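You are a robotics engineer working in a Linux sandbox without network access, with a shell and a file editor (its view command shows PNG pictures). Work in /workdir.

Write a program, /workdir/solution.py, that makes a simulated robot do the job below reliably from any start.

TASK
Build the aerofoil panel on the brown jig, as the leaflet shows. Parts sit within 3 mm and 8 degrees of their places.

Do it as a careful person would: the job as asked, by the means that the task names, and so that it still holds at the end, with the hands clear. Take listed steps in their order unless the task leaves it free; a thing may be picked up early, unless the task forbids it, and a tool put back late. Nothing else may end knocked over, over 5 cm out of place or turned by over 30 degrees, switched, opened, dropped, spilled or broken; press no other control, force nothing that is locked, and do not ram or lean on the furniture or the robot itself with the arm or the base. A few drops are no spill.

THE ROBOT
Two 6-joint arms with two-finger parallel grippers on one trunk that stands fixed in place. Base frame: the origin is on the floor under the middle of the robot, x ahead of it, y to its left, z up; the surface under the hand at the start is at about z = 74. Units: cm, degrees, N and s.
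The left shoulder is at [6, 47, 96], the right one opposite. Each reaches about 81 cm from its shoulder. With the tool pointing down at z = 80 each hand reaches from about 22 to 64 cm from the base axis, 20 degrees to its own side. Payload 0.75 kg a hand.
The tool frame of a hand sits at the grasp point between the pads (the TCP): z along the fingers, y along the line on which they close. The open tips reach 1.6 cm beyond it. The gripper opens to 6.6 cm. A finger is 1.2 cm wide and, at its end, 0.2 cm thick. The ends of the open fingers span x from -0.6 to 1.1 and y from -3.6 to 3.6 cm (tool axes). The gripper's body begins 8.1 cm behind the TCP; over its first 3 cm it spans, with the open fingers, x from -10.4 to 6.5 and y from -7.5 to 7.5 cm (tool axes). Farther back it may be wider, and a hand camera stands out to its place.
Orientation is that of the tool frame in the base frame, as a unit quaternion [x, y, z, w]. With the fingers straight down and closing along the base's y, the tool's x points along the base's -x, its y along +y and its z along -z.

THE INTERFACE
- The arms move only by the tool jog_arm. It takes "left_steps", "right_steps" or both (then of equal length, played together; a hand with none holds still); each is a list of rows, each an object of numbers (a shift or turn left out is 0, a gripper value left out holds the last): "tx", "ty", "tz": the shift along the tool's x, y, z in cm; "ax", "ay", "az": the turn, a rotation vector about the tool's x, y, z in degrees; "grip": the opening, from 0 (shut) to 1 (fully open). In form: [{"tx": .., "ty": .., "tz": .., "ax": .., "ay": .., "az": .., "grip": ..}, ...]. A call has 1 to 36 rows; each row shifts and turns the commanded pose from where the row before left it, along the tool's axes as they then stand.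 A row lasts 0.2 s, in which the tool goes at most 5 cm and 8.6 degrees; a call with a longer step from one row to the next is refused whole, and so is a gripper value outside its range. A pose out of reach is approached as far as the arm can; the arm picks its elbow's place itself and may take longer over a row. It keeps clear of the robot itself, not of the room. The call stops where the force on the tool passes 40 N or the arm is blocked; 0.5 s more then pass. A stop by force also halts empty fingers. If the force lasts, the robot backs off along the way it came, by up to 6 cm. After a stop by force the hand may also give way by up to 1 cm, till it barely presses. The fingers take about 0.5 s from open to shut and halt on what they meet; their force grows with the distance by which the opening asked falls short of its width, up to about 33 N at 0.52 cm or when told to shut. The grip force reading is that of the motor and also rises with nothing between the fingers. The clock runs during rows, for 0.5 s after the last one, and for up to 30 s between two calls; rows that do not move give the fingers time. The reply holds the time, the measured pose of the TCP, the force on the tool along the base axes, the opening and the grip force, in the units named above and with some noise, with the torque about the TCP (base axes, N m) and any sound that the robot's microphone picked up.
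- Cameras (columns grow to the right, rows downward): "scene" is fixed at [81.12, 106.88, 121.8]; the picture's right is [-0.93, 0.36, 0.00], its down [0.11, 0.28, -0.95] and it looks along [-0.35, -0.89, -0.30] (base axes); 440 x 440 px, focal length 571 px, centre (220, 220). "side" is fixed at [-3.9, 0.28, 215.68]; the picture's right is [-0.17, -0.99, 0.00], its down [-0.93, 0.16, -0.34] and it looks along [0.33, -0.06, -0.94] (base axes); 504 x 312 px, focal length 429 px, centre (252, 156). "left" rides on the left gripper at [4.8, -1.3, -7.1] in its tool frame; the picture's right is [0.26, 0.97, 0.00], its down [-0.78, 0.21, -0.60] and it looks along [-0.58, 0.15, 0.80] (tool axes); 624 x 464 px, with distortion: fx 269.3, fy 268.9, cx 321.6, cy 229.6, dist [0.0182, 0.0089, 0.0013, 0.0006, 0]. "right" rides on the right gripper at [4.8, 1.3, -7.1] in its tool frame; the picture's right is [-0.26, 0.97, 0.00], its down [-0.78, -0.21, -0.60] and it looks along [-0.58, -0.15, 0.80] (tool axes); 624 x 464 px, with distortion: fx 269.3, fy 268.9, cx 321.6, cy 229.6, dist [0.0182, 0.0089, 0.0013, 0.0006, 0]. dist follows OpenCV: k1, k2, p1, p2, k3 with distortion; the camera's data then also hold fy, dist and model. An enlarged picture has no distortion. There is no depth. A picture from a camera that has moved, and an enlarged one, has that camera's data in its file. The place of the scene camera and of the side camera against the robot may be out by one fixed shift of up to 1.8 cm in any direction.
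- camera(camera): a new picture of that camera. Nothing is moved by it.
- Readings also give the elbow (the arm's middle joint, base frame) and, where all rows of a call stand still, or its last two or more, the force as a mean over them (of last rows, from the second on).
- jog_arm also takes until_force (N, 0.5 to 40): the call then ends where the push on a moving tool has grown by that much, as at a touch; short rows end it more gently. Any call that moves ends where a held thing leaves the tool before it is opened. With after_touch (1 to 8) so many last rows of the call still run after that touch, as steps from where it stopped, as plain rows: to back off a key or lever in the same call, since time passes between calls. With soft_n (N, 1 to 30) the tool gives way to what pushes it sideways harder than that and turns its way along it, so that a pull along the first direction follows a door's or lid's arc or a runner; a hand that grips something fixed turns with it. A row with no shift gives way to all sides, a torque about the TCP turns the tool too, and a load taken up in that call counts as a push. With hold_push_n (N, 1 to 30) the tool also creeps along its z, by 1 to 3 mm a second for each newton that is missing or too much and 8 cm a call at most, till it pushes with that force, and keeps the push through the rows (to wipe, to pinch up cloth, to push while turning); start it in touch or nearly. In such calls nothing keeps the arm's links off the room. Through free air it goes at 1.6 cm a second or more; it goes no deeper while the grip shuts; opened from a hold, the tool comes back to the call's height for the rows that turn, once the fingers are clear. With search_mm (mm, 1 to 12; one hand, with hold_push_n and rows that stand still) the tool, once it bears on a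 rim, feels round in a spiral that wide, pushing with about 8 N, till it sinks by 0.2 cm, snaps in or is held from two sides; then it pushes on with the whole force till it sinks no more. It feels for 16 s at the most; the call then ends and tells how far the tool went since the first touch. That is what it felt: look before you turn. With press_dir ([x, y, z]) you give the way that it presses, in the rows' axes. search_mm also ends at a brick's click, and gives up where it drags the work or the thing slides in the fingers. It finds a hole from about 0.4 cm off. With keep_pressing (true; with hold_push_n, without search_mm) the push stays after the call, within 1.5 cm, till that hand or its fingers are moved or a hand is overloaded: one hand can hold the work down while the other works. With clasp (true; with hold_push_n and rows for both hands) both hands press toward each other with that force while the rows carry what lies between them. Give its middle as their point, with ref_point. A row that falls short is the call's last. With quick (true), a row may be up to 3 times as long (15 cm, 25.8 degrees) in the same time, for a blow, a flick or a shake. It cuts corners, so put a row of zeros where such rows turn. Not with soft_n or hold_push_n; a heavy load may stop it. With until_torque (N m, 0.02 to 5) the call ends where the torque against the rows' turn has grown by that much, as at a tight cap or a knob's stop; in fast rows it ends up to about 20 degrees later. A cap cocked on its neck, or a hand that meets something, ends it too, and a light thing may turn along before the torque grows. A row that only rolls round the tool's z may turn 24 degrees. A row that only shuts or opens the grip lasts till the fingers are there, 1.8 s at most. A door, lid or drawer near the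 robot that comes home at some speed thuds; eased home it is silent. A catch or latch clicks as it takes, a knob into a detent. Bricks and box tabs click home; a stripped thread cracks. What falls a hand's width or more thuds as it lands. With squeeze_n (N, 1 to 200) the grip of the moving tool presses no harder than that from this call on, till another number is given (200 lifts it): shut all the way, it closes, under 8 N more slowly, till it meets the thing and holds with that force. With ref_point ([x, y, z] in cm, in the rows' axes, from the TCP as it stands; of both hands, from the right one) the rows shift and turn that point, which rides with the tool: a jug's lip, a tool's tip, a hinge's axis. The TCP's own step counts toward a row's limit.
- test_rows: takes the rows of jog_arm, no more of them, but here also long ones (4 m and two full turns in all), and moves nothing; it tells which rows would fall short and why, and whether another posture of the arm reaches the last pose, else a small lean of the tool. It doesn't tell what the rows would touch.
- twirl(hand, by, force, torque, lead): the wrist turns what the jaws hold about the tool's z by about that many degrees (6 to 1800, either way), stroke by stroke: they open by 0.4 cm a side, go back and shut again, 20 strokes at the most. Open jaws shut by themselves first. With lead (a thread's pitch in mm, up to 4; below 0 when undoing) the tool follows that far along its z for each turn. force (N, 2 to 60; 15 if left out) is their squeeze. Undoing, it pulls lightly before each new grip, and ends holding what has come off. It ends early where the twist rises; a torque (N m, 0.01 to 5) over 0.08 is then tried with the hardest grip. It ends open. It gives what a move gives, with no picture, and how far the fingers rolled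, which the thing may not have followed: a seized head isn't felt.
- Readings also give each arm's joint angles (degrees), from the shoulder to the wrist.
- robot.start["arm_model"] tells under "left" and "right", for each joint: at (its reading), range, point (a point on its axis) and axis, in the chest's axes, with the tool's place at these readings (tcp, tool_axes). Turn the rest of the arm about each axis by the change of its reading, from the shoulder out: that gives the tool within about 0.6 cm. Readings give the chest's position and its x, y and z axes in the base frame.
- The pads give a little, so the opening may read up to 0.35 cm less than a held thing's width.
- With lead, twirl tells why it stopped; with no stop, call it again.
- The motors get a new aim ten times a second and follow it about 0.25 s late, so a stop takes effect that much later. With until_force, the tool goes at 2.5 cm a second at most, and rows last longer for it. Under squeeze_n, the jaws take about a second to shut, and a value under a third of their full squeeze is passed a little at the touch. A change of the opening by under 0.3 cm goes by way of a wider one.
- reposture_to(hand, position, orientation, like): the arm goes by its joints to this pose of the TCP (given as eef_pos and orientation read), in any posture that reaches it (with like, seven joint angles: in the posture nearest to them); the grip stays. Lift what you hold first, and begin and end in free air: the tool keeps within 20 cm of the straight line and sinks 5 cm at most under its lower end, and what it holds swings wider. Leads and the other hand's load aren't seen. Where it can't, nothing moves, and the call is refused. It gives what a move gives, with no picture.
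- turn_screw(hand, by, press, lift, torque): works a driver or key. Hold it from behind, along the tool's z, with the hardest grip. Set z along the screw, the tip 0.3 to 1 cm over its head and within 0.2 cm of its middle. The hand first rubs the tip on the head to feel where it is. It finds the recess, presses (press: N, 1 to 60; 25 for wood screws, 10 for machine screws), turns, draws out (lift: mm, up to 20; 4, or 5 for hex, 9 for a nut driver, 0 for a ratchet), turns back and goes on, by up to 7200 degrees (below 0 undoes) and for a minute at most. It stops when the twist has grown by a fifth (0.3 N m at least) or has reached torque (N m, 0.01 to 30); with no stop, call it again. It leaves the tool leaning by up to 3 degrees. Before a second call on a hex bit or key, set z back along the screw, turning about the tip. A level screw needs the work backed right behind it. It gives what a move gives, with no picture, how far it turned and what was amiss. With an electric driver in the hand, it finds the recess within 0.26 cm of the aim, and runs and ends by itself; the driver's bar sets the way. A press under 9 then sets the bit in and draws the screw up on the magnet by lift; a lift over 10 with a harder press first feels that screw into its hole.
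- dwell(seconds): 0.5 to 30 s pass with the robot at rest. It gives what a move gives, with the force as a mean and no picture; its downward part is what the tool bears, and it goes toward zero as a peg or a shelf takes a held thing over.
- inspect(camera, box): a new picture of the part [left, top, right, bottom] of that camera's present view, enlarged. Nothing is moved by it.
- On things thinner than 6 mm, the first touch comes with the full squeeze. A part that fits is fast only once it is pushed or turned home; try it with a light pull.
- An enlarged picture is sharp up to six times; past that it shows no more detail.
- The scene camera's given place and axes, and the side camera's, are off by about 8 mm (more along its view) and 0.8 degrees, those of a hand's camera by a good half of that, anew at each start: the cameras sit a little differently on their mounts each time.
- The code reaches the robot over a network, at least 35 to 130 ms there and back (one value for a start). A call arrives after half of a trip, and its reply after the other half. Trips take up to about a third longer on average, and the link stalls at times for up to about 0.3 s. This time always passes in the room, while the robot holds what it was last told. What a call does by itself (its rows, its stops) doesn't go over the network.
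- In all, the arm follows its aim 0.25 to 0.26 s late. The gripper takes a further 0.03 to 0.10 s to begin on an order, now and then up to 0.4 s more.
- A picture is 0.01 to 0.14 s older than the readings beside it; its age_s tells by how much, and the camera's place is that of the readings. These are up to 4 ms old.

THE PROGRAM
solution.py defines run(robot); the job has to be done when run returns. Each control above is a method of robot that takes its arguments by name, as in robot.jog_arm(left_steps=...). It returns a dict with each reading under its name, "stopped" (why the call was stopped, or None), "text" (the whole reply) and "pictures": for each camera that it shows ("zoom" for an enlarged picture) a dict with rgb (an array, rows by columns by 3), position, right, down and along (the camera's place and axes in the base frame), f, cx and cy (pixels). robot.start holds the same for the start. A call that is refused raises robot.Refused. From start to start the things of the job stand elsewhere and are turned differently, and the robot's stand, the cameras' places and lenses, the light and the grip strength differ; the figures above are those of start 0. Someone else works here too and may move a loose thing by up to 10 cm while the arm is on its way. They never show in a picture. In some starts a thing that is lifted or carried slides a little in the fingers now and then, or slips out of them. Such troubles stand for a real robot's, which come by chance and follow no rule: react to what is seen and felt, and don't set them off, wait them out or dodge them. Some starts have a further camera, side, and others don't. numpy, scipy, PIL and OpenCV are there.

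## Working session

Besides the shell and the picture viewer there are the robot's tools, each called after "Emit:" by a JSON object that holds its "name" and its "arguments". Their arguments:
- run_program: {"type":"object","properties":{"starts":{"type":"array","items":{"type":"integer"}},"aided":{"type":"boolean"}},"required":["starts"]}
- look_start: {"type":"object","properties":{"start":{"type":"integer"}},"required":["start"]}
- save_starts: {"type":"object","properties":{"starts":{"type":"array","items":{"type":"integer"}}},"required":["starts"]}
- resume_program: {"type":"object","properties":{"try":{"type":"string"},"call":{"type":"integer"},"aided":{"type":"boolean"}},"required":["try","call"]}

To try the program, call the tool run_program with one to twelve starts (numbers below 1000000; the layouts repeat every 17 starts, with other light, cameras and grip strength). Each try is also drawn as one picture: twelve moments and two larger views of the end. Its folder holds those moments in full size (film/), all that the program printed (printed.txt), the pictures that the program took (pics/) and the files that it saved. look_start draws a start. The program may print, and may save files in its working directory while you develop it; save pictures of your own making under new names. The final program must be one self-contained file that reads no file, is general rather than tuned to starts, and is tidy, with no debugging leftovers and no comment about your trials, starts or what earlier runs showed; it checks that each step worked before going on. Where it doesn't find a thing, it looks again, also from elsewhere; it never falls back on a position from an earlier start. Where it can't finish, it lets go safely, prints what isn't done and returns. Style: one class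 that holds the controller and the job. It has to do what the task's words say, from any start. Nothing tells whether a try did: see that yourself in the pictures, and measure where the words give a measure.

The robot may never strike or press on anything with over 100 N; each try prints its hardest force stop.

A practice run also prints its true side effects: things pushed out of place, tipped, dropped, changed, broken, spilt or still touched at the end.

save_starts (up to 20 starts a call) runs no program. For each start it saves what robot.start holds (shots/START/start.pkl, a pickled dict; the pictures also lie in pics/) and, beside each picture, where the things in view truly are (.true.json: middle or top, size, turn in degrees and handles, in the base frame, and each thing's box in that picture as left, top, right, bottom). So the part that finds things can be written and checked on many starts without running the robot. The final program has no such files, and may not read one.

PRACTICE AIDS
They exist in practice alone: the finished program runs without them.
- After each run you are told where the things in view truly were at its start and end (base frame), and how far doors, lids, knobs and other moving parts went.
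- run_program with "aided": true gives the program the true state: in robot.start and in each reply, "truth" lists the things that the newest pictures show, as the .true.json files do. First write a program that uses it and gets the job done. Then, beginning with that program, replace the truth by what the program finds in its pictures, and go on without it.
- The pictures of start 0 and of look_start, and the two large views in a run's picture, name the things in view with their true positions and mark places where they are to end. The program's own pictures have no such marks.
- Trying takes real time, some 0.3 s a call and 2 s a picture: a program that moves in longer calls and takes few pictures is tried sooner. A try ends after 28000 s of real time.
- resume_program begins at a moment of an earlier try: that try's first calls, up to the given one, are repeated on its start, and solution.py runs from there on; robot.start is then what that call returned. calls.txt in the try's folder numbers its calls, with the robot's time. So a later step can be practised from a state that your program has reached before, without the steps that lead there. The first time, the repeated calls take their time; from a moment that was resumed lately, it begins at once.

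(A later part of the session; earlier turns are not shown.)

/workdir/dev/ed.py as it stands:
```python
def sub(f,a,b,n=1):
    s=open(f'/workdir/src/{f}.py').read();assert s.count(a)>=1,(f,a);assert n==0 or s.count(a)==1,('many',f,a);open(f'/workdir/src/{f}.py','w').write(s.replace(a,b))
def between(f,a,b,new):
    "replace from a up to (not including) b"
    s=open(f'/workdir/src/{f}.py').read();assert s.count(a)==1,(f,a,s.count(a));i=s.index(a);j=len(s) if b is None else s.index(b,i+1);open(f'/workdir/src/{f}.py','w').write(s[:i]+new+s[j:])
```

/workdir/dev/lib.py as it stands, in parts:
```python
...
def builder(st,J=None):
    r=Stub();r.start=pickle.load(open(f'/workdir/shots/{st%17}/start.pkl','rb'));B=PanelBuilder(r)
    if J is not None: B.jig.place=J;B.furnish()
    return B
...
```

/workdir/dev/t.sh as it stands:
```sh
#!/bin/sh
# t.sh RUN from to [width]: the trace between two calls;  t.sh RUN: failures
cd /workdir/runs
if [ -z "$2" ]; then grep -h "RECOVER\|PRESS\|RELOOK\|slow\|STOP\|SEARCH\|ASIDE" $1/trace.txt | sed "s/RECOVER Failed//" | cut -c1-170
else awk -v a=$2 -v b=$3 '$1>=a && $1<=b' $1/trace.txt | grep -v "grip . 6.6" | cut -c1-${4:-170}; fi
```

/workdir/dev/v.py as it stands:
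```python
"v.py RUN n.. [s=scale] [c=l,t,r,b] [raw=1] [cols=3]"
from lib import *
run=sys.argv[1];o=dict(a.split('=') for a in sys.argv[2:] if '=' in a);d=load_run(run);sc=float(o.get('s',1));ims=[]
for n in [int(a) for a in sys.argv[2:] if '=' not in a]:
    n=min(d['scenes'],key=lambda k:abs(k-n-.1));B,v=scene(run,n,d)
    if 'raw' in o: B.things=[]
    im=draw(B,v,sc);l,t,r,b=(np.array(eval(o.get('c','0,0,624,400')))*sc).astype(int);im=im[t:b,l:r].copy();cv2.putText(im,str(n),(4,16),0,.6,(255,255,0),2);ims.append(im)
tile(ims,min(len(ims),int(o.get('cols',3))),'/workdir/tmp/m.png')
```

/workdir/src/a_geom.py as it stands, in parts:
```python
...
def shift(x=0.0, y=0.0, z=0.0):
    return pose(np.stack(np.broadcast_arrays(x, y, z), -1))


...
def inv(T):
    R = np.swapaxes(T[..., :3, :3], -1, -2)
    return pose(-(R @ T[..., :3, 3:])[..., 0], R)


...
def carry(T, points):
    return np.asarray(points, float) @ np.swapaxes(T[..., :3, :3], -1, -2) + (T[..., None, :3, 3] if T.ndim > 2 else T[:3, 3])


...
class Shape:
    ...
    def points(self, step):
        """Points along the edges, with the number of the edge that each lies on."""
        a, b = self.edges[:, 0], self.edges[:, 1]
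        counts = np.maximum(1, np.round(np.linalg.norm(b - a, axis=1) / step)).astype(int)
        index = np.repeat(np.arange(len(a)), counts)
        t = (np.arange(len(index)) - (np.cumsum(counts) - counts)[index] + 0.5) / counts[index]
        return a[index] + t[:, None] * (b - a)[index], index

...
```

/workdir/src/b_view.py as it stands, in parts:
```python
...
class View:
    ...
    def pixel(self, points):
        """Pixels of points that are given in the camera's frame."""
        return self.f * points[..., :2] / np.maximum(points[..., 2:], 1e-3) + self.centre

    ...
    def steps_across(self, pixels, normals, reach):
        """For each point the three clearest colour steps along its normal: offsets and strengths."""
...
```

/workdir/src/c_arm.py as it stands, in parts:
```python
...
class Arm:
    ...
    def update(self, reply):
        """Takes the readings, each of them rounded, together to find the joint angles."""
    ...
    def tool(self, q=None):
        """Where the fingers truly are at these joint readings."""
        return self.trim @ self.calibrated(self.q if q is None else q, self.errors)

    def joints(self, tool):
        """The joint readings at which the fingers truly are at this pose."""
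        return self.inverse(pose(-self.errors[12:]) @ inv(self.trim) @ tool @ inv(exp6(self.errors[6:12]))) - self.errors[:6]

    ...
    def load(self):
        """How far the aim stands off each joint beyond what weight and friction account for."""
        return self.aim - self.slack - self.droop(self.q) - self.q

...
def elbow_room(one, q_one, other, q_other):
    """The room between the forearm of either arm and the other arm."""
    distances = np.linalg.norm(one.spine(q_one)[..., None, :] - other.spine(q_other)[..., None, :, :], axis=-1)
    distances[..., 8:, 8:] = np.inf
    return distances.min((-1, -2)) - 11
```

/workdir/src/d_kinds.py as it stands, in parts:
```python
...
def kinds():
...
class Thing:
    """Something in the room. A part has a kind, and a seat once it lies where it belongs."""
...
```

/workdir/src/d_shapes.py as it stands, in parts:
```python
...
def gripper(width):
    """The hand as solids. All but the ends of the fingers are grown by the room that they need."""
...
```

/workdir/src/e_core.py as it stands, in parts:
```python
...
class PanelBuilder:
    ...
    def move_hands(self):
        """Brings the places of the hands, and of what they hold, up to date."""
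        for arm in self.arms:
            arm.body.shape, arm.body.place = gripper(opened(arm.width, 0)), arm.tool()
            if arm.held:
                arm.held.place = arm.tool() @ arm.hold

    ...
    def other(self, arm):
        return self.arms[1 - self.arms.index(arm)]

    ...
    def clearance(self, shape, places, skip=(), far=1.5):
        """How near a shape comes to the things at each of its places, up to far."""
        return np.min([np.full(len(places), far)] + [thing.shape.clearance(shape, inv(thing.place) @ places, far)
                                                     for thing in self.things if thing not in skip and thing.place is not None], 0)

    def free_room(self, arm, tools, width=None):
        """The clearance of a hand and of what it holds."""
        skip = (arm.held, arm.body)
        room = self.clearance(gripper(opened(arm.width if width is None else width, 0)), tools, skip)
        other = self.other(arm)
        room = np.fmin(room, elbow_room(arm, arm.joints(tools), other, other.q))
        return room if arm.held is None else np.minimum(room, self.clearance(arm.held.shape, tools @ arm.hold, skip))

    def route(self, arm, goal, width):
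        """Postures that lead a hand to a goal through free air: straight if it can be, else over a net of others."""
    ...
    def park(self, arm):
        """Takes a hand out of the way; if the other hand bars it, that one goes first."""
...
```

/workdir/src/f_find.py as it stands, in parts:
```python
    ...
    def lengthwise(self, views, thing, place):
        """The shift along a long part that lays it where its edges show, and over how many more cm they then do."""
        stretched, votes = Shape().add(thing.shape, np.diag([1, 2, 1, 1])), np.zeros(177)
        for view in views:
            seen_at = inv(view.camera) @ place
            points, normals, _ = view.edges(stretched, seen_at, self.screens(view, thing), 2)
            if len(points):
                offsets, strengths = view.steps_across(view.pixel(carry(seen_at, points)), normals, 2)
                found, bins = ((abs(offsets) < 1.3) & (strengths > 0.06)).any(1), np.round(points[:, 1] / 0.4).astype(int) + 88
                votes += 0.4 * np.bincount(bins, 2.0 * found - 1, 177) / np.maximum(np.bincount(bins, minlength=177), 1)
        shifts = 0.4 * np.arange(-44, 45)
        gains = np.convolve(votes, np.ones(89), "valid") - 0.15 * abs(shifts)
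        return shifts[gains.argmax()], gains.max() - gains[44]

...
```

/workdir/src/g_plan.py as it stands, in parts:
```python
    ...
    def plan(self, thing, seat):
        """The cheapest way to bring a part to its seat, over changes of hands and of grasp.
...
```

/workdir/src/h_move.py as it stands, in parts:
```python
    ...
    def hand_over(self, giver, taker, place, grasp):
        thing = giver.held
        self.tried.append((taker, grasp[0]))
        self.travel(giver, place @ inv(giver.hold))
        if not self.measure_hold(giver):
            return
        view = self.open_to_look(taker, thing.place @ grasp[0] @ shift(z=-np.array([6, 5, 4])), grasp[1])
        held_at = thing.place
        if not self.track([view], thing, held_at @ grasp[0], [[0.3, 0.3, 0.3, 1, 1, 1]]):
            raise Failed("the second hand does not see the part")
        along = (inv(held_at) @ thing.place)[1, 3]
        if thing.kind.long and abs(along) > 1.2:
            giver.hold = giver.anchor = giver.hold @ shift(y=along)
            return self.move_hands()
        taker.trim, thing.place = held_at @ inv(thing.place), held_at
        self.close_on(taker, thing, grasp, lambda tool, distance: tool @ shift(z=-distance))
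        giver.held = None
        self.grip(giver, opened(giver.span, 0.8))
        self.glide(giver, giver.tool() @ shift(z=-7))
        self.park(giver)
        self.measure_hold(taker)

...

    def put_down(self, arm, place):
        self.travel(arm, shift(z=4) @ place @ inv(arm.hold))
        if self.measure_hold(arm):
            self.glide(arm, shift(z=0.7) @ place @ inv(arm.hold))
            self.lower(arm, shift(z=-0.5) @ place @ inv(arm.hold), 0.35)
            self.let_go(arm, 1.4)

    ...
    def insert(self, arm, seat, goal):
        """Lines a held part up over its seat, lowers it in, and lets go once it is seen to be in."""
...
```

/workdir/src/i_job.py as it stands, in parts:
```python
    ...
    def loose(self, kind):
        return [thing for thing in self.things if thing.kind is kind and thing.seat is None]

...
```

Emit:
{"name": "run_program", "arguments": {"starts": [110,111,112,113,114,115,116,117]}}

```text
start 110: the program ran to its end; ended at 953 s after 619 calls; force stops 0; side effects: none; picture: runs/032_start110/film.png
truly, at the start (base frame, cm): plywood rib middle [53.0, 29.1, 76.3], turned -90.0 degrees; plywood rib middle [53.0, 26.5, 76.3], turned -90.0 degrees; end rib middle [53.0, 23.9, 76.3], turned -90.0 degrees; plywood rib middle [53.0, 21.3, 76.3], turned -90.0 degrees; plywood rib middle [53.0, 18.7, 76.3], turned -90.0 degrees; plywood rib middle [53.0, 16.1, 76.3], turned -90.0 degrees; end rib middle [53.0, 13.5, 76.3], turned -90.0 degrees; plywood rib middle [53.0, 10.9, 76.3], turned -90.0 degrees; spruce spar middle [34.1, -13.0, 75.6], turned -90.0 degrees; spruce spar middle [40.1, -13.0, 75.6], turned -90.0 degrees; carbon tube middle [37.2, -13.0, 75.6], turned -90.0 degrees; foam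 nose block middle [34.1, -57.5, 75.3], turned 168.0 degrees; foam nose block middle [38.8, -36.0, 75.3], turned -19.0 degrees; foam nose block middle [74.7, -43.2, 75.3], turned 81.0 degrees; foam nose block middle [60.0, -49.8, 75.3], turned 81.0 degrees; foam nose block middle [70.9, -50.5, 75.3], turned -143.0 degrees
truly, at the end (base frame, cm): plywood rib middle [54.5, -15.3, 76.5], turned -90.0 degrees; plywood rib middle [54.5, -10.7, 76.5], turned -90.0 degrees; end rib middle [54.5, 3.2, 76.5], turned -90.0 degrees; plywood rib middle [54.5, -6.1, 76.5], turned -90.0 degrees; plywood rib middle [54.5, -1.5, 76.5], turned -90.0 degrees; plywood rib middle [54.5, -19.9, 76.5], turned -90.0 degrees; end rib middle [54.5, -29.2, 76.5], turned -90.0 degrees; plywood rib middle [54.5, -24.5, 76.5], turned -90.0 degrees; spruce spar middle [51.0, -12.9, 76.2], turned 90.0 degrees; spruce spar middle [40.1, -13.0, 75.6], turned -90.0 degrees; carbon tube middle [37.2, -13.0, 75.6], turned -90.0 degrees; foam nose block middle [48.2, -26.9, 77.1], turned -90.0 degrees; foam nose block middle [48.2, -22.3, 77.1], turned -90.0 degrees; foam nose block middle [73.3, -27.1, 75.3], turned 27.0 degrees; foam nose block middle [48.4, -17.5, 77.1], turned -90.0 degrees; foam nose block middle [48.3, -3.8, 77.1], turned -91.0 degrees
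jig [54.5 -12.4]  s:58 5:49! P L D14@598 14:29!!!!!!!!!!!!! cpu 85 Not done: foam block (part 15), tray (part 16), servo (part 17), spruc

start 111: the program ran to its end; ended at 1534 s after 1035 calls; force stops 0; side effects: none; picture: runs/032_start111/film.png
truly, at the start (base frame, cm): plywood rib middle [48.0, 29.1, 76.3], turned -90.0 degrees; plywood rib middle [48.0, 26.5, 76.3], turned -90.0 degrees; end rib middle [48.0, 23.9, 76.3], turned -90.0 degrees; plywood rib middle [48.0, 21.3, 76.3], turned -90.0 degrees; plywood rib middle [48.0, 18.7, 76.3], turned -90.0 degrees; plywood rib middle [48.0, 16.1, 76.3], turned -90.0 degrees; end rib middle [48.0, 13.5, 76.3], turned -90.0 degrees; plywood rib middle [48.0, 10.9, 76.3], turned -90.0 degrees; spruce spar middle [29.1, -13.0, 75.6], turned -90.0 degrees; spruce spar middle [35.1, -13.0, 75.6], turned -90.0 degrees; carbon tube middle [32.2, -13.0, 75.6], turned -90.0 degrees; foam nose block middle [36.4, -49.6, 75.3], turned -125.0 degrees; foam nose block middle [60.8, -58.5, 75.3], turned -176.0 degrees; foam nose block middle [38.0, -56.5, 75.3], turned 81.0 degrees; foam nose block middle [48.7, -46.0, 75.3], turned -155.0 degrees; foam nose block middle [48.1, -54.4, 75.3], turned 103.0 degrees
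truly, at the end (base frame, cm): plywood rib middle [49.5, -15.3, 76.5], turned -90.0 degrees; plywood rib middle [49.5, -10.7, 76.5], turned -90.0 degrees; end rib middle [48.0, 23.9, 76.3], turned -90.0 degrees; plywood rib middle [49.5, -6.1, 76.5], turned -90.0 degrees; plywood rib middle [49.5, -19.9, 76.5], turned -90.0 degrees; plywood rib middle [49.5, -24.5, 76.5], turned -90.0 degrees; end rib middle [49.5, -29.2, 76.5], turned -90.0 degrees; plywood rib middle [48.0, 10.9, 76.3], turned -90.0 degrees; spruce spar middle [46.0, -12.9, 76.2], turned -90.0 degrees; spruce spar middle [35.1, -13.0, 75.6], turned -90.0 degrees; carbon tube middle [32.2, -13.0, 75.6], turned -90.0 degrees; foam nose block middle [36.4, -49.6, 75.3], turned -125.0 degrees; foam nose block middle [60.8, -58.5, 75.3], turned -176.0 degrees; foam nose block middle [38.0, -56.5, 75.3], turned 81.0 degrees; foam nose block middle [48.7, -46.0, 75.3], turned -155.0 degrees; foam nose block middle [48.1, -54.4, 75.3], turned 103.0 degrees
jig [49.3 -12.7]  s:61 0:130!!!!!! D2@246 2:98! 7:523!!!!!!!!!!!!! cpu 99 Not done: plywood rib (part 8), end rib (part 9), foam block (part 10)

start 112: the program ran to its end; ended at 1369 s after 929 calls; force stops 0; side effects: none; picture: runs/032_start112/film.png
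truly, at the start (base frame, cm): plywood rib middle [48.0, 34.1, 76.3], turned -90.0 degrees; plywood rib middle [48.0, 31.5, 76.3], turned -90.0 degrees; end rib middle [48.0, 28.9, 76.3], turned -90.0 degrees; plywood rib middle [48.0, 26.3, 76.3], turned -90.0 degrees; plywood rib middle [48.0, 23.7, 76.3], turned -90.0 degrees; plywood rib middle [48.0, 21.1, 76.3], turned -90.0 degrees; end rib middle [48.0, 18.5, 76.3], turned -90.0 degrees; plywood rib middle [48.0, 15.9, 76.3], turned -90.0 degrees; spruce spar middle [28.0, -8.1, 75.2], turned -96.0 degrees; spruce spar middle [35.1, -8.0, 75.6], turned -90.0 degrees; carbon tube middle [32.2, -8.0, 75.6], turned -90.0 degrees; foam nose block middle [38.3, -58.1, 75.3], turned -9.0 degrees; foam nose block middle [61.8, -47.4, 75.3], turned 93.0 degrees; foam nose block middle [46.4, -48.7, 75.3], turned -149.0 degrees; foam nose block middle [37.6, -38.2, 75.3], turned 34.0 degrees; foam nose block middle [48.2, -32.7, 75.3], turned 7.0 degrees
truly, at the end (base frame, cm): plywood rib middle [50.6, 42.7, 74.2], turned 116.0 degrees; plywood rib middle [49.5, -19.5, 76.5], turned -90.0 degrees; end rib middle [48.0, 28.9, 76.3], turned -90.0 degrees; plywood rib middle [49.5, -14.9, 76.5], turned -90.0 degrees; plywood rib middle [49.5, -10.3, 76.5], turned -90.0 degrees; plywood rib middle [49.5, -1.1, 76.5], turned -90.0 degrees; end rib middle [49.5, -24.2, 76.5], turned -90.0 degrees; plywood rib middle [49.5, -5.7, 76.5], turned -90.0 degrees; spruce spar middle [46.0, -8.0, 76.2], turned 90.0 degrees; spruce spar middle [35.1, -8.0, 75.6], turned -90.0 degrees; carbon tube middle [32.2, -8.0, 75.6], turned -90.0 degrees; foam nose block middle [38.3, -58.1, 75.3], turned -9.0 degrees; foam nose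 block middle [61.8, -47.4, 75.3], turned 93.0 degrees; foam nose block middle [46.4, -48.7, 75.3], turned -149.0 degrees; foam nose block middle [37.6, -38.2, 75.3], turned 34.0 degrees; foam nose block middle [48.2, -32.7, 75.3], turned 7.0 degrees
jig [48.8 -8.0]  s:58 P L D2@165 2:104! 3:44! 7:507!!!!!!!!!!!!! cpu 73 Not done: plywood rib (part 8), end rib (part 9), foam block (part 10)

start 113: the program ran to its end; ended at 1342 s after 922 calls; force stops 0; side effects: none; picture: runs/032_start113/film.png
truly, at the start (base frame, cm): plywood rib middle [48.0, 34.1, 76.3], turned -90.0 degrees; plywood rib middle [48.0, 31.5, 76.3], turned -90.0 degrees; end rib middle [48.0, 28.9, 76.3], turned -90.0 degrees; plywood rib middle [48.0, 26.3, 76.3], turned -90.0 degrees; plywood rib middle [48.0, 23.7, 76.3], turned -90.0 degrees; plywood rib middle [48.0, 21.1, 76.3], turned -90.0 degrees; end rib middle [48.0, 18.5, 76.3], turned -90.0 degrees; plywood rib middle [48.0, 15.9, 76.3], turned -90.0 degrees; spruce spar middle [25.5, -11.4, 74.4], turned -90.0 degrees; spruce spar middle [35.1, -8.0, 75.6], turned -90.0 degrees; carbon tube middle [32.2, -8.0, 75.6], turned -90.0 degrees; foam nose block middle [38.6, -53.1, 75.3], turned 3.0 degrees; foam nose block middle [69.1, -39.3, 75.3], turned 17.0 degrees; foam nose block middle [50.4, -52.1, 75.3], turned -120.0 degrees; foam nose block middle [44.1, -33.8, 75.3], turned 31.0 degrees; foam nose block middle [52.7, -35.0, 75.3], turned -104.0 degrees
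truly, at the end (base frame, cm): plywood rib middle [49.5, -19.5, 76.5], turned -90.0 degrees; plywood rib middle [49.5, -14.9, 76.5], turned -90.0 degrees; end rib middle [50.5, 27.6, 75.9], turned 139.0 degrees; plywood rib middle [49.5, -10.3, 76.5], turned -90.0 degrees; plywood rib middle [49.5, 3.5, 76.5], turned -90.0 degrees; plywood rib middle [49.5, -1.1, 76.5], turned -90.0 degrees; end rib middle [49.5, -24.2, 76.5], turned -90.0 degrees; plywood rib middle [49.5, -5.7, 76.5], turned -90.0 degrees; spruce spar middle [25.5, -11.4, 74.4], turned -90.0 degrees; spruce spar middle [46.0, -8.1, 76.2], turned -90.0 degrees; carbon tube middle [32.2, -8.0, 75.6], turned -90.0 degrees; foam nose block middle [38.6, -53.1, 75.3], turned 3.0 degrees; foam nose block middle [69.1, -39.3, 75.3], turned 17.0 degrees; foam nose block middle [50.4, -52.1, 75.3], turned -120.0 degrees; foam nose block middle [44.1, -33.8, 75.3], turned 31.0 degrees; foam nose block middle [52.7, -35.0, 75.3], turned -104.0 degrees
jig [49.4 -7.5]  s:58 P L 0:100 D8@455 8:474!!!!!!!!!!!!! cpu 79 Not done: end rib (part 9), foam block (part 10), foam block (part 11)

start 114: the program ran to its end; ended at 1257 s after 883 calls; force stops 0; side effects: none; picture: runs/032_start114/film.png
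truly, at the start (base frame, cm): plywood rib middle [48.0, 34.1, 76.3], turned -90.0 degrees; plywood rib middle [48.0, 31.5, 76.3], turned -90.0 degrees; end rib middle [48.0, 28.9, 76.3], turned -90.0 degrees; plywood rib middle [48.0, 26.3, 76.3], turned -90.0 degrees; plywood rib middle [48.0, 23.7, 76.3], turned -90.0 degrees; plywood rib middle [48.0, 21.1, 76.3], turned -90.0 degrees; end rib middle [48.0, 18.5, 76.3], turned -90.0 degrees; plywood rib middle [48.0, 15.9, 76.3], turned -90.0 degrees; spruce spar middle [29.1, -8.0, 75.6], turned -90.0 degrees; spruce spar middle [36.6, -4.5, 75.2], turned -96.0 degrees; carbon tube middle [32.2, -8.0, 75.6], turned -90.0 degrees; foam nose block middle [48.4, -37.5, 75.3], turned 100.0 degrees; foam nose block middle [54.5, -47.7, 75.3], turned -70.0 degrees; foam nose block middle [43.0, -49.9, 75.3], turned -137.0 degrees; foam nose block middle [28.3, -41.5, 75.3], turned -1.0 degrees; foam nose block middle [59.1, -35.6, 75.3], turned 87.0 degrees
truly, at the end (base frame, cm): plywood rib middle [49.5, -19.5, 76.5], turned -90.0 degrees; plywood rib middle [49.5, -14.9, 76.5], turned -90.0 degrees; end rib middle [53.2, 19.2, 76.7], turned -90.0 degrees; plywood rib middle [49.5, -10.3, 76.5], turned -90.0 degrees; plywood rib middle [49.5, 3.5, 76.5], turned -90.0 degrees; plywood rib middle [49.5, -1.1, 76.5], turned -90.0 degrees; end rib middle [49.5, -24.2, 76.5], turned -90.0 degrees; plywood rib middle [49.5, -5.7, 76.5], turned -90.0 degrees; spruce spar middle [46.0, -8.1, 76.2], turned 90.0 degrees; spruce spar middle [36.6, -4.5, 75.2], turned -96.0 degrees; carbon tube middle [32.2, -8.0, 75.6], turned -90.0 degrees; foam nose block middle [48.4, -37.5, 75.3], turned 100.0 degrees; foam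 nose block middle [54.5, -47.7, 75.3], turned -70.0 degrees; foam nose block middle [43.0, -49.9, 75.3], turned -137.0 degrees; foam nose block middle [28.3, -41.5, 75.3], turned -1.0 degrees; foam nose block middle [59.1, -35.6, 75.3], turned 87.0 degrees
jig [49.3 -7.7]  s:58 P L D8@417 8:474!!!!!!!!!!!!! cpu 69 Not done: end rib (part 9), foam block (part 10), foam block (part 11)

start 115: the program ran to its end; ended at 3498 s after 1896 calls; force stops 0; side effects: none; picture: runs/032_start115/film.png
truly, at the start (base frame, cm): plywood rib middle [48.0, 34.1, 76.3], turned -90.0 degrees; plywood rib middle [48.0, 31.5, 76.3], turned -90.0 degrees; end rib middle [48.0, 28.9, 76.3], turned -90.0 degrees; plywood rib middle [48.0, 26.3, 76.3], turned -90.0 degrees; plywood rib middle [48.0, 23.7, 76.3], turned -90.0 degrees; plywood rib middle [48.0, 21.1, 76.3], turned -90.0 degrees; end rib middle [48.0, 18.5, 76.3], turned -90.0 degrees; plywood rib middle [48.0, 15.9, 76.3], turned -90.0 degrees; spruce spar middle [29.1, -8.0, 75.6], turned -90.0 degrees; spruce spar middle [36.4, -11.6, 75.6], turned -90.0 degrees; carbon tube middle [32.2, -8.0, 75.6], turned -90.0 degrees; foam nose block middle [58.2, -48.6, 75.3], turned 22.0 degrees; foam nose block middle [46.5, -32.6, 75.3], turned 5.0 degrees; foam nose block middle [32.4, -51.1, 75.3], turned -29.0 degrees; foam nose block middle [40.4, -55.0, 75.3], turned -4.0 degrees; foam nose block middle [42.8, -39.5, 75.3], turned 0.0 degrees
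truly, at the end (base frame, cm): plywood rib middle [49.5, -14.9, 76.5], turned -90.0 degrees; plywood rib middle [49.5, -10.3, 76.5], turned -90.0 degrees; end rib middle [49.5, -24.2, 76.5], turned -90.0 degrees; plywood rib middle [49.5, 3.5, 76.5], turned -90.0 degrees; plywood rib middle [49.5, -1.1, 76.5], turned -90.0 degrees; plywood rib middle [49.5, -5.7, 76.5], turned -90.0 degrees; end rib middle [37.2, -3.9, 74.7], turned -21.0 degrees; plywood rib middle [49.5, -19.5, 76.5], turned -90.0 degrees; spruce spar middle [29.1, -8.0, 75.6], turned -90.0 degrees; spruce spar middle [46.0, -8.0, 76.2], turned 90.0 degrees; carbon tube middle [32.1, -8.0, 75.6], turned -90.0 degrees; foam nose block middle [58.2, -48.6, 75.3], turned 22.0 degrees; foam nose block middle [46.5, -32.6, 75.3], turned 5.0 degrees; foam nose block middle [32.4, -51.1, 75.3], turned -29.0 degrees; foam nose block middle [40.4, -55.0, 75.3], turned -4.0 degrees; foam nose block middle [42.8, -39.5, 75.3], turned 0.0 degrees
jig [49.1 -8.0]  s:60 P L D1@142 1:90!! 8:1459!!!!!!!!!!!!! cpu 191 Not done: end rib (part 9), foam block (part 10), foam block (part 11)

start 116: the program ran to its end; ended at 3006 s after 1690 calls; force stops 0; side effects: none; picture: runs/032_start116/film.png
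truly, at the start (base frame, cm): plywood rib middle [53.0, 29.1, 76.3], turned -90.0 degrees; plywood rib middle [53.0, 26.5, 76.3], turned -90.0 degrees; end rib middle [53.0, 23.9, 76.3], turned -90.0 degrees; plywood rib middle [53.0, 21.3, 76.3], turned -90.0 degrees; plywood rib middle [53.0, 18.7, 76.3], turned -90.0 degrees; plywood rib middle [53.0, 16.1, 76.3], turned -90.0 degrees; end rib middle [53.0, 13.5, 76.3], turned -90.0 degrees; plywood rib middle [53.0, 10.9, 76.3], turned -90.0 degrees; spruce spar middle [34.1, -13.0, 75.6], turned -90.0 degrees; spruce spar middle [40.1, -13.0, 75.6], turned -90.0 degrees; carbon tube middle [37.2, -13.0, 75.6], turned -90.0 degrees; foam nose block middle [48.4, -61.4, 75.3], turned 30.0 degrees; foam nose block middle [57.7, -40.3, 75.3], turned 21.0 degrees; foam nose block middle [40.4, -59.4, 75.3], turned -64.0 degrees; foam nose block middle [61.3, -58.2, 75.3], turned -170.0 degrees; foam nose block middle [54.4, -48.5, 75.3], turned 146.0 degrees
truly, at the end (base frame, cm): plywood rib middle [53.0, 29.1, 76.3], turned -90.0 degrees; plywood rib middle [54.5, -15.3, 76.5], turned -90.0 degrees; end rib middle [53.0, 23.9, 76.3], turned -90.0 degrees; plywood rib middle [54.5, -6.1, 76.5], turned -90.0 degrees; plywood rib middle [54.5, -10.7, 76.5], turned -90.0 degrees; plywood rib middle [54.5, -19.9, 76.5], turned -90.0 degrees; end rib middle [54.5, -29.2, 76.5], turned -90.0 degrees; plywood rib middle [54.5, -24.5, 76.5], turned -90.0 degrees; spruce spar middle [51.0, -13.0, 76.2], turned 90.0 degrees; spruce spar middle [40.1, -13.0, 75.6], turned -90.0 degrees; carbon tube middle [37.2, -13.0, 75.6], turned -90.0 degrees; foam nose block middle [48.4, -61.4, 75.3], turned 30.0 degrees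; foam nose block middle [57.7, -40.3, 75.3], turned 21.0 degrees; foam nose block middle [40.4, -59.4, 75.3], turned -64.0 degrees; foam nose block middle [61.3, -58.2, 75.3], turned -170.0 degrees; foam nose block middle [54.4, -48.5, 75.3], turned 146.0 degrees
jig [54.5 -13.0]  s:58 D4@230 4:105! 7:1274!!!!!!!!!!!!! cpu 217 Not done: plywood rib (part 8), end rib (part 9), foam block (part 10)

start 117: the program ran to its end; ended at 766 s after 496 calls; force stops 0; side effects: none; picture: runs/032_start117/film.png
truly, at the start (base frame, cm): plywood rib middle [58.0, 34.1, 76.3], turned -90.0 degrees; plywood rib middle [58.0, 31.5, 76.3], turned -90.0 degrees; end rib middle [58.0, 28.9, 76.3], turned -90.0 degrees; plywood rib middle [58.0, 26.3, 76.3], turned -90.0 degrees; plywood rib middle [58.0, 23.7, 76.3], turned -90.0 degrees; plywood rib middle [58.0, 21.1, 76.3], turned -90.0 degrees; end rib middle [58.0, 18.5, 76.3], turned -90.0 degrees; plywood rib middle [58.0, 15.9, 76.3], turned -90.0 degrees; spruce spar middle [39.1, -8.0, 75.6], turned -90.0 degrees; spruce spar middle [45.1, -8.0, 75.6], turned -90.0 degrees; carbon tube middle [42.2, -8.0, 75.6], turned -90.0 degrees; foam nose block middle [49.1, -43.2, 75.3], turned 100.0 degrees; foam nose block middle [70.0, -31.6, 75.3], turned 56.0 degrees; foam nose block middle [71.2, -50.7, 75.3], turned -61.0 degrees; foam nose block middle [53.0, -34.1, 75.3], turned -147.0 degrees; foam nose block middle [40.2, -34.8, 75.3], turned 8.0 degrees
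truly, at the end (base frame, cm): plywood rib middle [59.5, -19.5, 76.5], turned -90.0 degrees; plywood rib middle [59.5, -14.9, 76.5], turned -90.0 degrees; end rib middle [59.5, -24.2, 76.5], turned -90.0 degrees; plywood rib middle [59.5, -10.3, 76.5], turned -90.0 degrees; plywood rib middle [59.5, -5.7, 76.5], turned -90.0 degrees; plywood rib middle [60.6, 13.4, 74.6], turned 107.0 degrees; end rib middle [58.0, 18.5, 76.3], turned -90.0 degrees; plywood rib middle [59.5, -1.1, 76.5], turned -90.0 degrees; spruce spar middle [56.0, -7.9, 76.2], turned -90.0 degrees; spruce spar middle [45.1, -8.0, 75.6], turned -90.0 degrees; carbon tube middle [42.2, -8.0, 75.6], turned -90.0 degrees; foam nose block middle [49.1, -43.2, 75.3], turned 100.0 degrees; foam nose block middle [70.0, -31.6, 75.3], turned 56.0 degrees; foam nose block middle [71.2, -50.7, 75.3], turned -61.0 degrees; foam nose block middle [53.0, -34.1, 75.3], turned -147.0 degrees; foam nose block middle [40.2, -34.8, 75.3], turned 8.0 degrees
jig [59.7 -7.9]  s:60 D7@368 7:139!!!!!!!!!!!!! cpu 63 Not done: plywood rib (part 8), end rib (part 9), foam block (part 10)
```

```bash
cd /workdir; dev/t.sh 032_start111 58 192 170 | grep -v "steady\|grip\|misfit\|again" | cut -c1-150 | head -60
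```

```text
  58  note servo 2.21 [-21.74 -20.53 -1.87][.0 .1 -85.4] True
  58  note pitot block 1.95 [-21.72 -36.56 -1.91][.2 .1 93.8] True
  58  note spruce spar 1.82 [-20.49 .03 -.41][.4 2.3 -.1] True
  58  note spruce spar 1.80 [-14.60 -.09 .25][-.7 -13.9 -.4] True
  58  SEARCH carbon tube 1
  61  note carbon tube 1.68 [-17.05 .18 -.48][-1.3 .0 -.6] True
  61  === 0 spruce spar 0.0
  61  PICK right tip[.0 4.6 -.3] z[.0 .0 -1.0] cam[-.0 1.0 .0]
  64   track r ok [.97 .94] [.17 -3.21 .03][-.4 .0 -.0] @ [-20.33 -3.18 -.42][.1 2.3 -.1]
  64  PICK right tip[.0 4.6 -.3] z[.0 .0 -1.0] cam[-.0 1.0 .0]
  66   track r ok [.96 .93] [-.05 .00 -.02][-.1 2.4 .0] @ [-20.38 -3.18 -.43][-.1 4.7 -.0]
  72   track r ok [.81 .69] [-2.27 -.06 .13][-.1 2.3 .4] @ [-20.33 -5.51 4.39][2.3 4.7 -.4]
  72  INSERT right 
  76   track l ok [.78 .68] [5.73 .02 -.23][.4 -2.3 .2] @ [-3.16 -5.96 5.10][-.3 -2.9 179.8]
  76  HAND_OVER right tip[.0 13.8 -.2] z[-.0 -.3 -1.0] cam[-.0 -1.0 .3]
  76  RECOVER Failed('there is no room for the right hand at a pose')
  77  track r ok [.77 .68] [.02 -.01 .02][.2 -.1 .2] @ [-3.19 -6.01 5.12][-.1 -3.1 179.8]
  77  HAND_OVER right tip[.0 13.8 -.0] z[-.0 -.5 -.9] cam[-.0 -.9 .5]
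  77   slow route 3.2
  77  RECOVER Failed('the right arm has no free way')
  78  track r ok [.80 .67] [-1.98 -.02 .03][.4 -.0 .3] @ [-3.18 -4.02 5.18][-.4 -3.0 179.8]
  78  HAND_OVER right tip[-.0 -13.8 -.2] z[.0 .3 -1.0] cam[-.0 1.0 .3]
  78  RECOVER Failed('there is no room for the right hand at a pose')
  79  track r ok [.79 .67] [.01 -.01 -.00][.2 .0 .3] @ [-3.18 -4.03 5.18][.0 -3.0 179.8]
  79  HAND_OVER right tip[-.0 -13.8 -.2] z[.0 .3 -1.0] cam[-.0 1.0 .3]
  79  RECOVER Failed('there is no room for the right hand at a pose')
  80  track r ok [.81 .68] [.01 -.01 -.01][.2 .0 .3] @ [-3.18 -4.03 5.19][.0 -3.0 179.8]
  80  HAND_OVER right tip[-.0 -13.8 -.2] z[.0 .3 -1.0] cam[-.0 1.0 .3]
  80  RECOVER Failed('there is no room for the right hand at a pose')
  81  track r ok [.78 .67] [.01 -.01 -.01][.2 .0 .3] @ [-3.18 -4.03 5.19][.1 -3.0 179.8]
  81  HAND_OVER right tip[-.0 -13.8 -.2] z[.0 .3 -1.0] cam[-.0 1.0 .3]
  81   slow route 1.9
  83   track r ok [.89 .78] [.01 -.01 -.02][-.0 .1 .3] @ [-14.95 3.18 19.85][-25.9 39.6 149.1]
  85   track l ok [1.00 .94] [1.72 .01 .65][-1.5 .2 -.0] @ [-15.88 1.74 20.44][-24.1 39.2 148.7]
  85  HAND_OVER right tip[.0 13.8 -.2] z[-.0 -.3 -1.0] cam[-.0 -1.0 .3]
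  87   track r ok [.80 .78] [-.00 -.00 -.02][.1 .1 .1] @ [-8.92 7.60 15.14][-13.1 2.4 104.3]
  87   slow route 3.1
  87  RECOVER Failed('the left arm has no free way')
  88  track r ok [.81 .79] [-.00 -.00 -.02][-.0 .1 .1] @ [-8.92 7.60 15.14][-13.0 2.3 104.3]
  88  HAND_OVER right tip[.0 13.8 -.0] z[-.0 -.5 -.9] cam[-.0 .9 -.5]
  90   track r ok [.79 .75] [.02 -.00 .01][.1 -.0 .1] @ [-9.46 3.91 23.09][4.6 -6.5 64.1]
  92   track l ok [.76 .74] [-.03 .06 .07][.5 -.1 -.0] @ [-9.43 3.84 23.12][4.3 -6.1 63.8]
 101   track l ok [.93 .83] [-.01 .02 -.09][-.1 1.2 -.2] @ [-9.47 4.05 23.17][5.7 -5.8 64.4]
 101  INSERT left 
 105   cal r True 0.82 303 [.07 .22 .16 -.25 .04 -.03]
 105   track r ok [.91 .83] [.01 .01 -.14][.1 1.1 -.0] @ [-3.14 .22 5.12][.0 .3 .1]
 108   track r ok [.80 .78] [.00 .00 -.17][-.0 1.0 .1] @ [-3.43 -.21 2.54][-.0 -.3 -.2]
 113   track r ok [.82 .78] [.01 -.01 -.23][-.2 1.2 .2] @ [-3.18 -.09 1.69][.2 .1 .2]
 123   lower [.10 -.17 1.16 s0.2] [-.07 .05 .60 s0.1] [-.03 -.00 .28 s0.2] [.05 -.07 .26 s0.6] [.09 -.15 .24 s0.9]
 125   track r ok [.82 .81] [.03 -.00 -.20][-.2 .7 -.1] @ [-3.16 -.14 .68][-.8 .2 .3]
 126   rub 0.3 [.01 -.23 .01]
 126   lower 
 128   track r ok [.81 .76] [.03 .00 -.20][-.2 .0 -.3] @ [-3.10 -.37 .84][-1.4 .1 .4]
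 129   rub 0.5 [.03 -.06 .01]
 129   lower 
 131   track r ok [.80 .68] [-.12 .02 .04][-.3 -1.7 -.5] @ [-2.99 -.69 1.10][-3.1 -.1 .7]
 134   track r ok [.81 .74] [-.04 .04 .10][-.3 -.1 .2] @ [-3.20 -.63 1.64][-1.2 -.3 .2]
 138   track r ok [.78 .81] [.01 .01 -.15][-.2 .8 -.0] @ [-3.38 .32 1.36][1.1 .7 .1]
 149   lower [.29 -.05 1.50 s0.1] [-.05 -.09 1.16 s0.1] [-.10 .02 .66 s0.0] [-.05 .04 .35 s0.2] [.06 -.05 .20 s0.5] [.08 -.12 .18 s0.6]
 151   track r ok [.84 .86] [-.00 .02 -.04][-.2 -.2 .1] @ [-3.19 -.22 .70][-1.4 -.1 .1]
```

```bash
cd /workdir/dev; python v.py 032_start111 64 72 75 76 78 85 cols=3; python - <<'P'
import pickle
d=pickle.load(open('/workdir/runs/032_start111/log.pkl','rb'));print([(n,s['arm'][0]) for n,s in sorted(d['scenes'].items()) if 60<n<90])
P
```

```text
[(61, 'l'), (64, 'r'), (66, 'r'), (72, 'r'), (75, 'l'), (76, 'r'), (77, 'r'), (78, 'r'), (79, 'r'), (80, 'r'), (81, 'r'), (83, 'r'), (85, 'l'), (87, 'r'), (88, 'r')]
```

View /workdir/tmp/m.png

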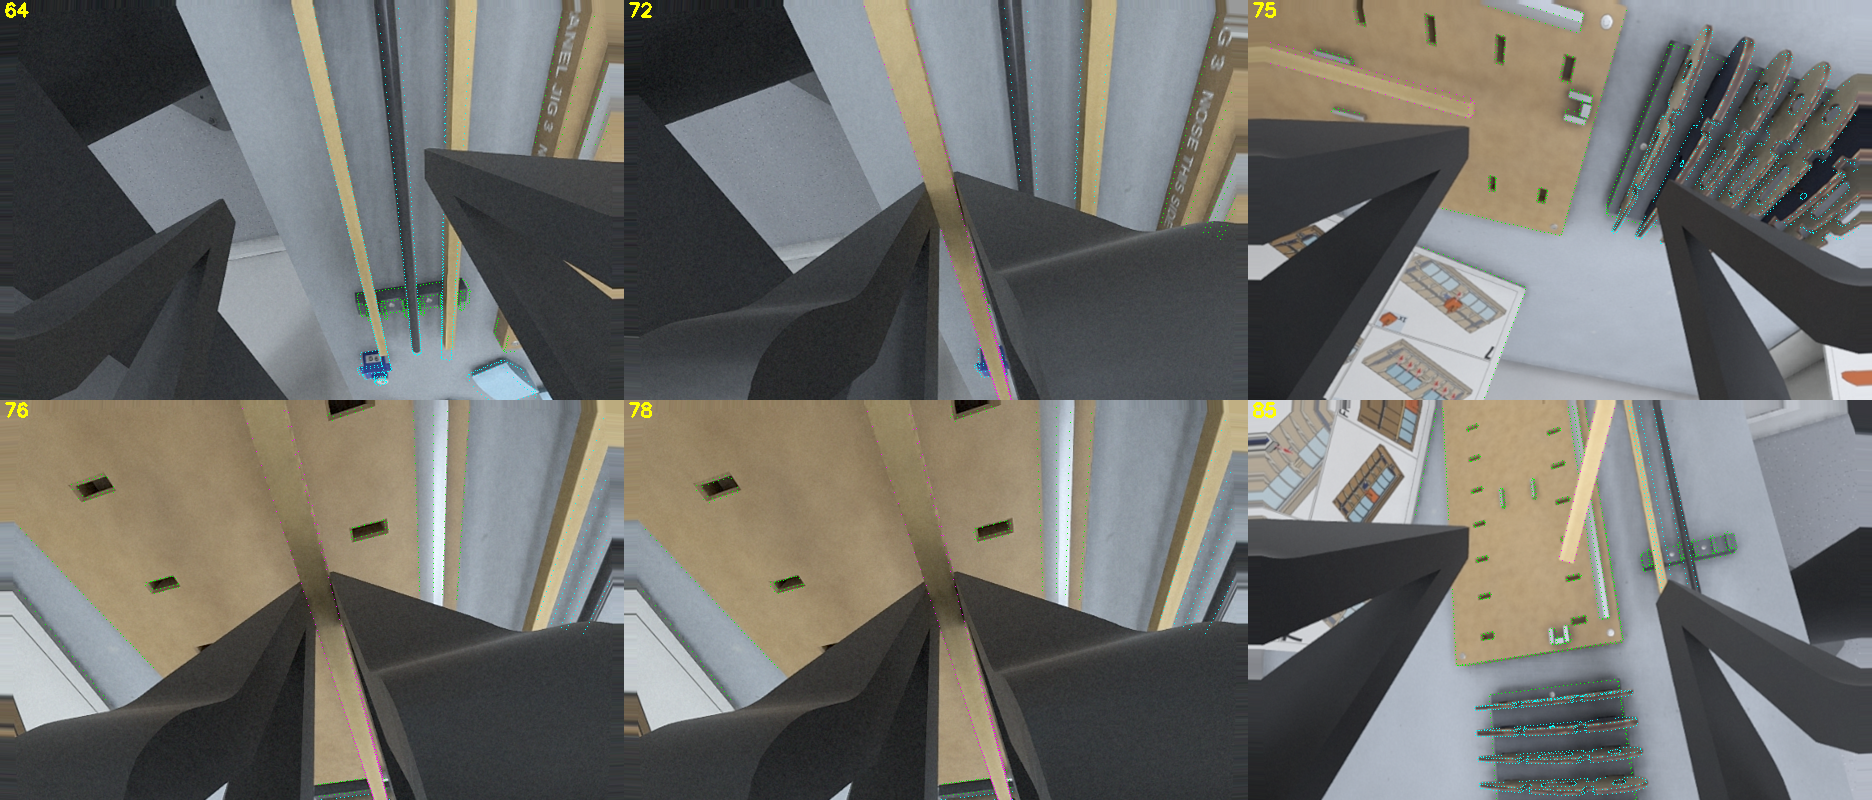

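```bash
cd /workdir; python - <<'P'
import sys; sys.path.insert(0,'dev')
from ed import *
between('f_find','''                offsets, strengths = view.steps_across(view.pixel(carry(seen_at, points)), normals, 2)''','        shifts = 0.4 * np.arange(-44','''                pixels, further = (view.pixel(carry(seen_at, points + [0, y, 0])) for y in (0, 0.4))
                offsets, strengths = view.steps_across(pixels, normals, 2)
                found, bins = ((abs(offsets) < 1.3) & (strengths > 0.06)).any(1), np.round(points[:, 1] / 0.4).astype(int) + 88
                say = np.minimum(np.linalg.norm(further - pixels, axis=1) / 3.2, 1) ** 3      # little where it is seen end on
                votes += 0.4 * np.bincount(bins, say * (2 * found - 1), 177) / np.maximum(np.bincount(bins, minlength=177), 1)
''')
sub('h_move','''        self.tried.append((taker, grasp[0]))
''','''        self.tried.append((taker, grasp[0]))
        self.park(taker)
''')
sub('h_move','''    def put_down(self, arm, place):
''','''    def put_down(self, arm, place):
        self.park(self.other(arm))
''')
P
cd dev; cat > g5.py <<'P'
from lib import *
def restore(run,k):
    d=pickle.load(open(f'/workdir/runs/{run}/log.pkl','rb'));s=d['snaps'][k];B=builder(int(run.split('start')[1]))
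    for a,x in zip(B.arms,s['arms']): a.__dict__.update(x)
    for n,T in s['fix'].items(): getattr(B,n).place=T
    for name,T,merit,j in s['things']:
        t=Thing(B.kinds[name].shape,T,B.kinds[name]);t.merit,t.seat=merit,None if j is None else B.steps[j];B.things.append(t)
    for a in B.arms: a.trim=np.eye(4);a.q=a.joints(a.home);a.width=6.6
    B.move_hands();return B
if __name__=='__main__':
  tot=bad=0
  for run,k in (('031_start2',5),('031_start2',2),('032_start110',3),('032_start112',3),('031_start6',1)):
    B=restore(run,k);seat=B.steps[k]
    for th in B.loose(B.kinds[seat.name])[:2]:
        p0=th.place;B.failures=0
        r=B.plan(th,seat)
        if r[1]!=B.pick: continue
        arm,_,pl,g=r[2];arm.held,arm.span,arm.hold=th,g[1],inv(g[0]);arm.width=g[1]
        q0=arm.joints(shift(z=5)@pl@g[0])
        for it in range(8):
            arm.q=q0;B.move_hands();r=B.plan(th,seat)
            if r[1]!=B.hand_over: break
            giver,taker,place,gr=r[2];giver.q=giver.joints(place@inv(giver.hold));B.move_hands()
            goal=taker.joints(place@gr[0]@shift(z=-6));tot+=1;t0=time.time()
            try: p=B.route(taker,goal,6.6);print(len(p),end=' ')
            except Failed as e:
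                bad+=1;T=taker.tool(goal)[None]
                print('\nFAIL',str(e)[-11:],goal.round(),giver.q.round(),'elbow',elbow_room(taker,goal,giver,giver.q).round(1),'hand',B.clearance(gripper(6.6),T,[taker.body]).round(2),'home',B.free_room(taker,taker.tool()[None],6.6),f'{time.time()-t0:.1f}s')
        arm.held=None;th.place=p0;arm.q=arm.joints(arm.home);arm.width=6.6;B.move_hands()
  print(bad,tot)
P
python g5.py
```

```text
2 2 2 
FAIL no free way [ 91.  44.  57. -62. 116. -84.] [-65.  37.  49.  13.  53. -47.] elbow 6.7 hand [1.5] home [1.5] 2.7s

FAIL no free way [ 83.  37.  79. -75.  77. -67.] [-58.  44.  44.  32.  68. -59.] elbow 7.0 hand [1.5] home [1.5] 2.3s

FAIL no free way [ 90.  51.  52. -79.  89. -58.] [-65.  31.  62.  48.  73. -56.] elbow 6.5 hand [1.5] home [1.5] 2.7s
3 2 3 
FAIL no free way [ 92.  44.  61. -64. 104. -77.] [-65.  32.  63.  25.  53. -59.] elbow 7.4 hand [1.5] home [1.5] 2.6s
2 3 3 4 4 2 2 2 2 2 2 2 2 2 3 2 3 2 
FAIL no free way [ 88.  51.  48. -80.  91. -84.] [-57.  23.  64.  24.  68. -55.] elbow 10.4 hand [1.5] home [1.5] 2.3s
3 2 2 2 2 2 2 2 2 2 2 2 2 2 2 2 2 2 2 2 2 2 2 2 2 2 2 2 2 2 2 2 2 2 2 2 2 2 2 2 2 2 2 3 3 3 3 2 3 3 3 5 80
```

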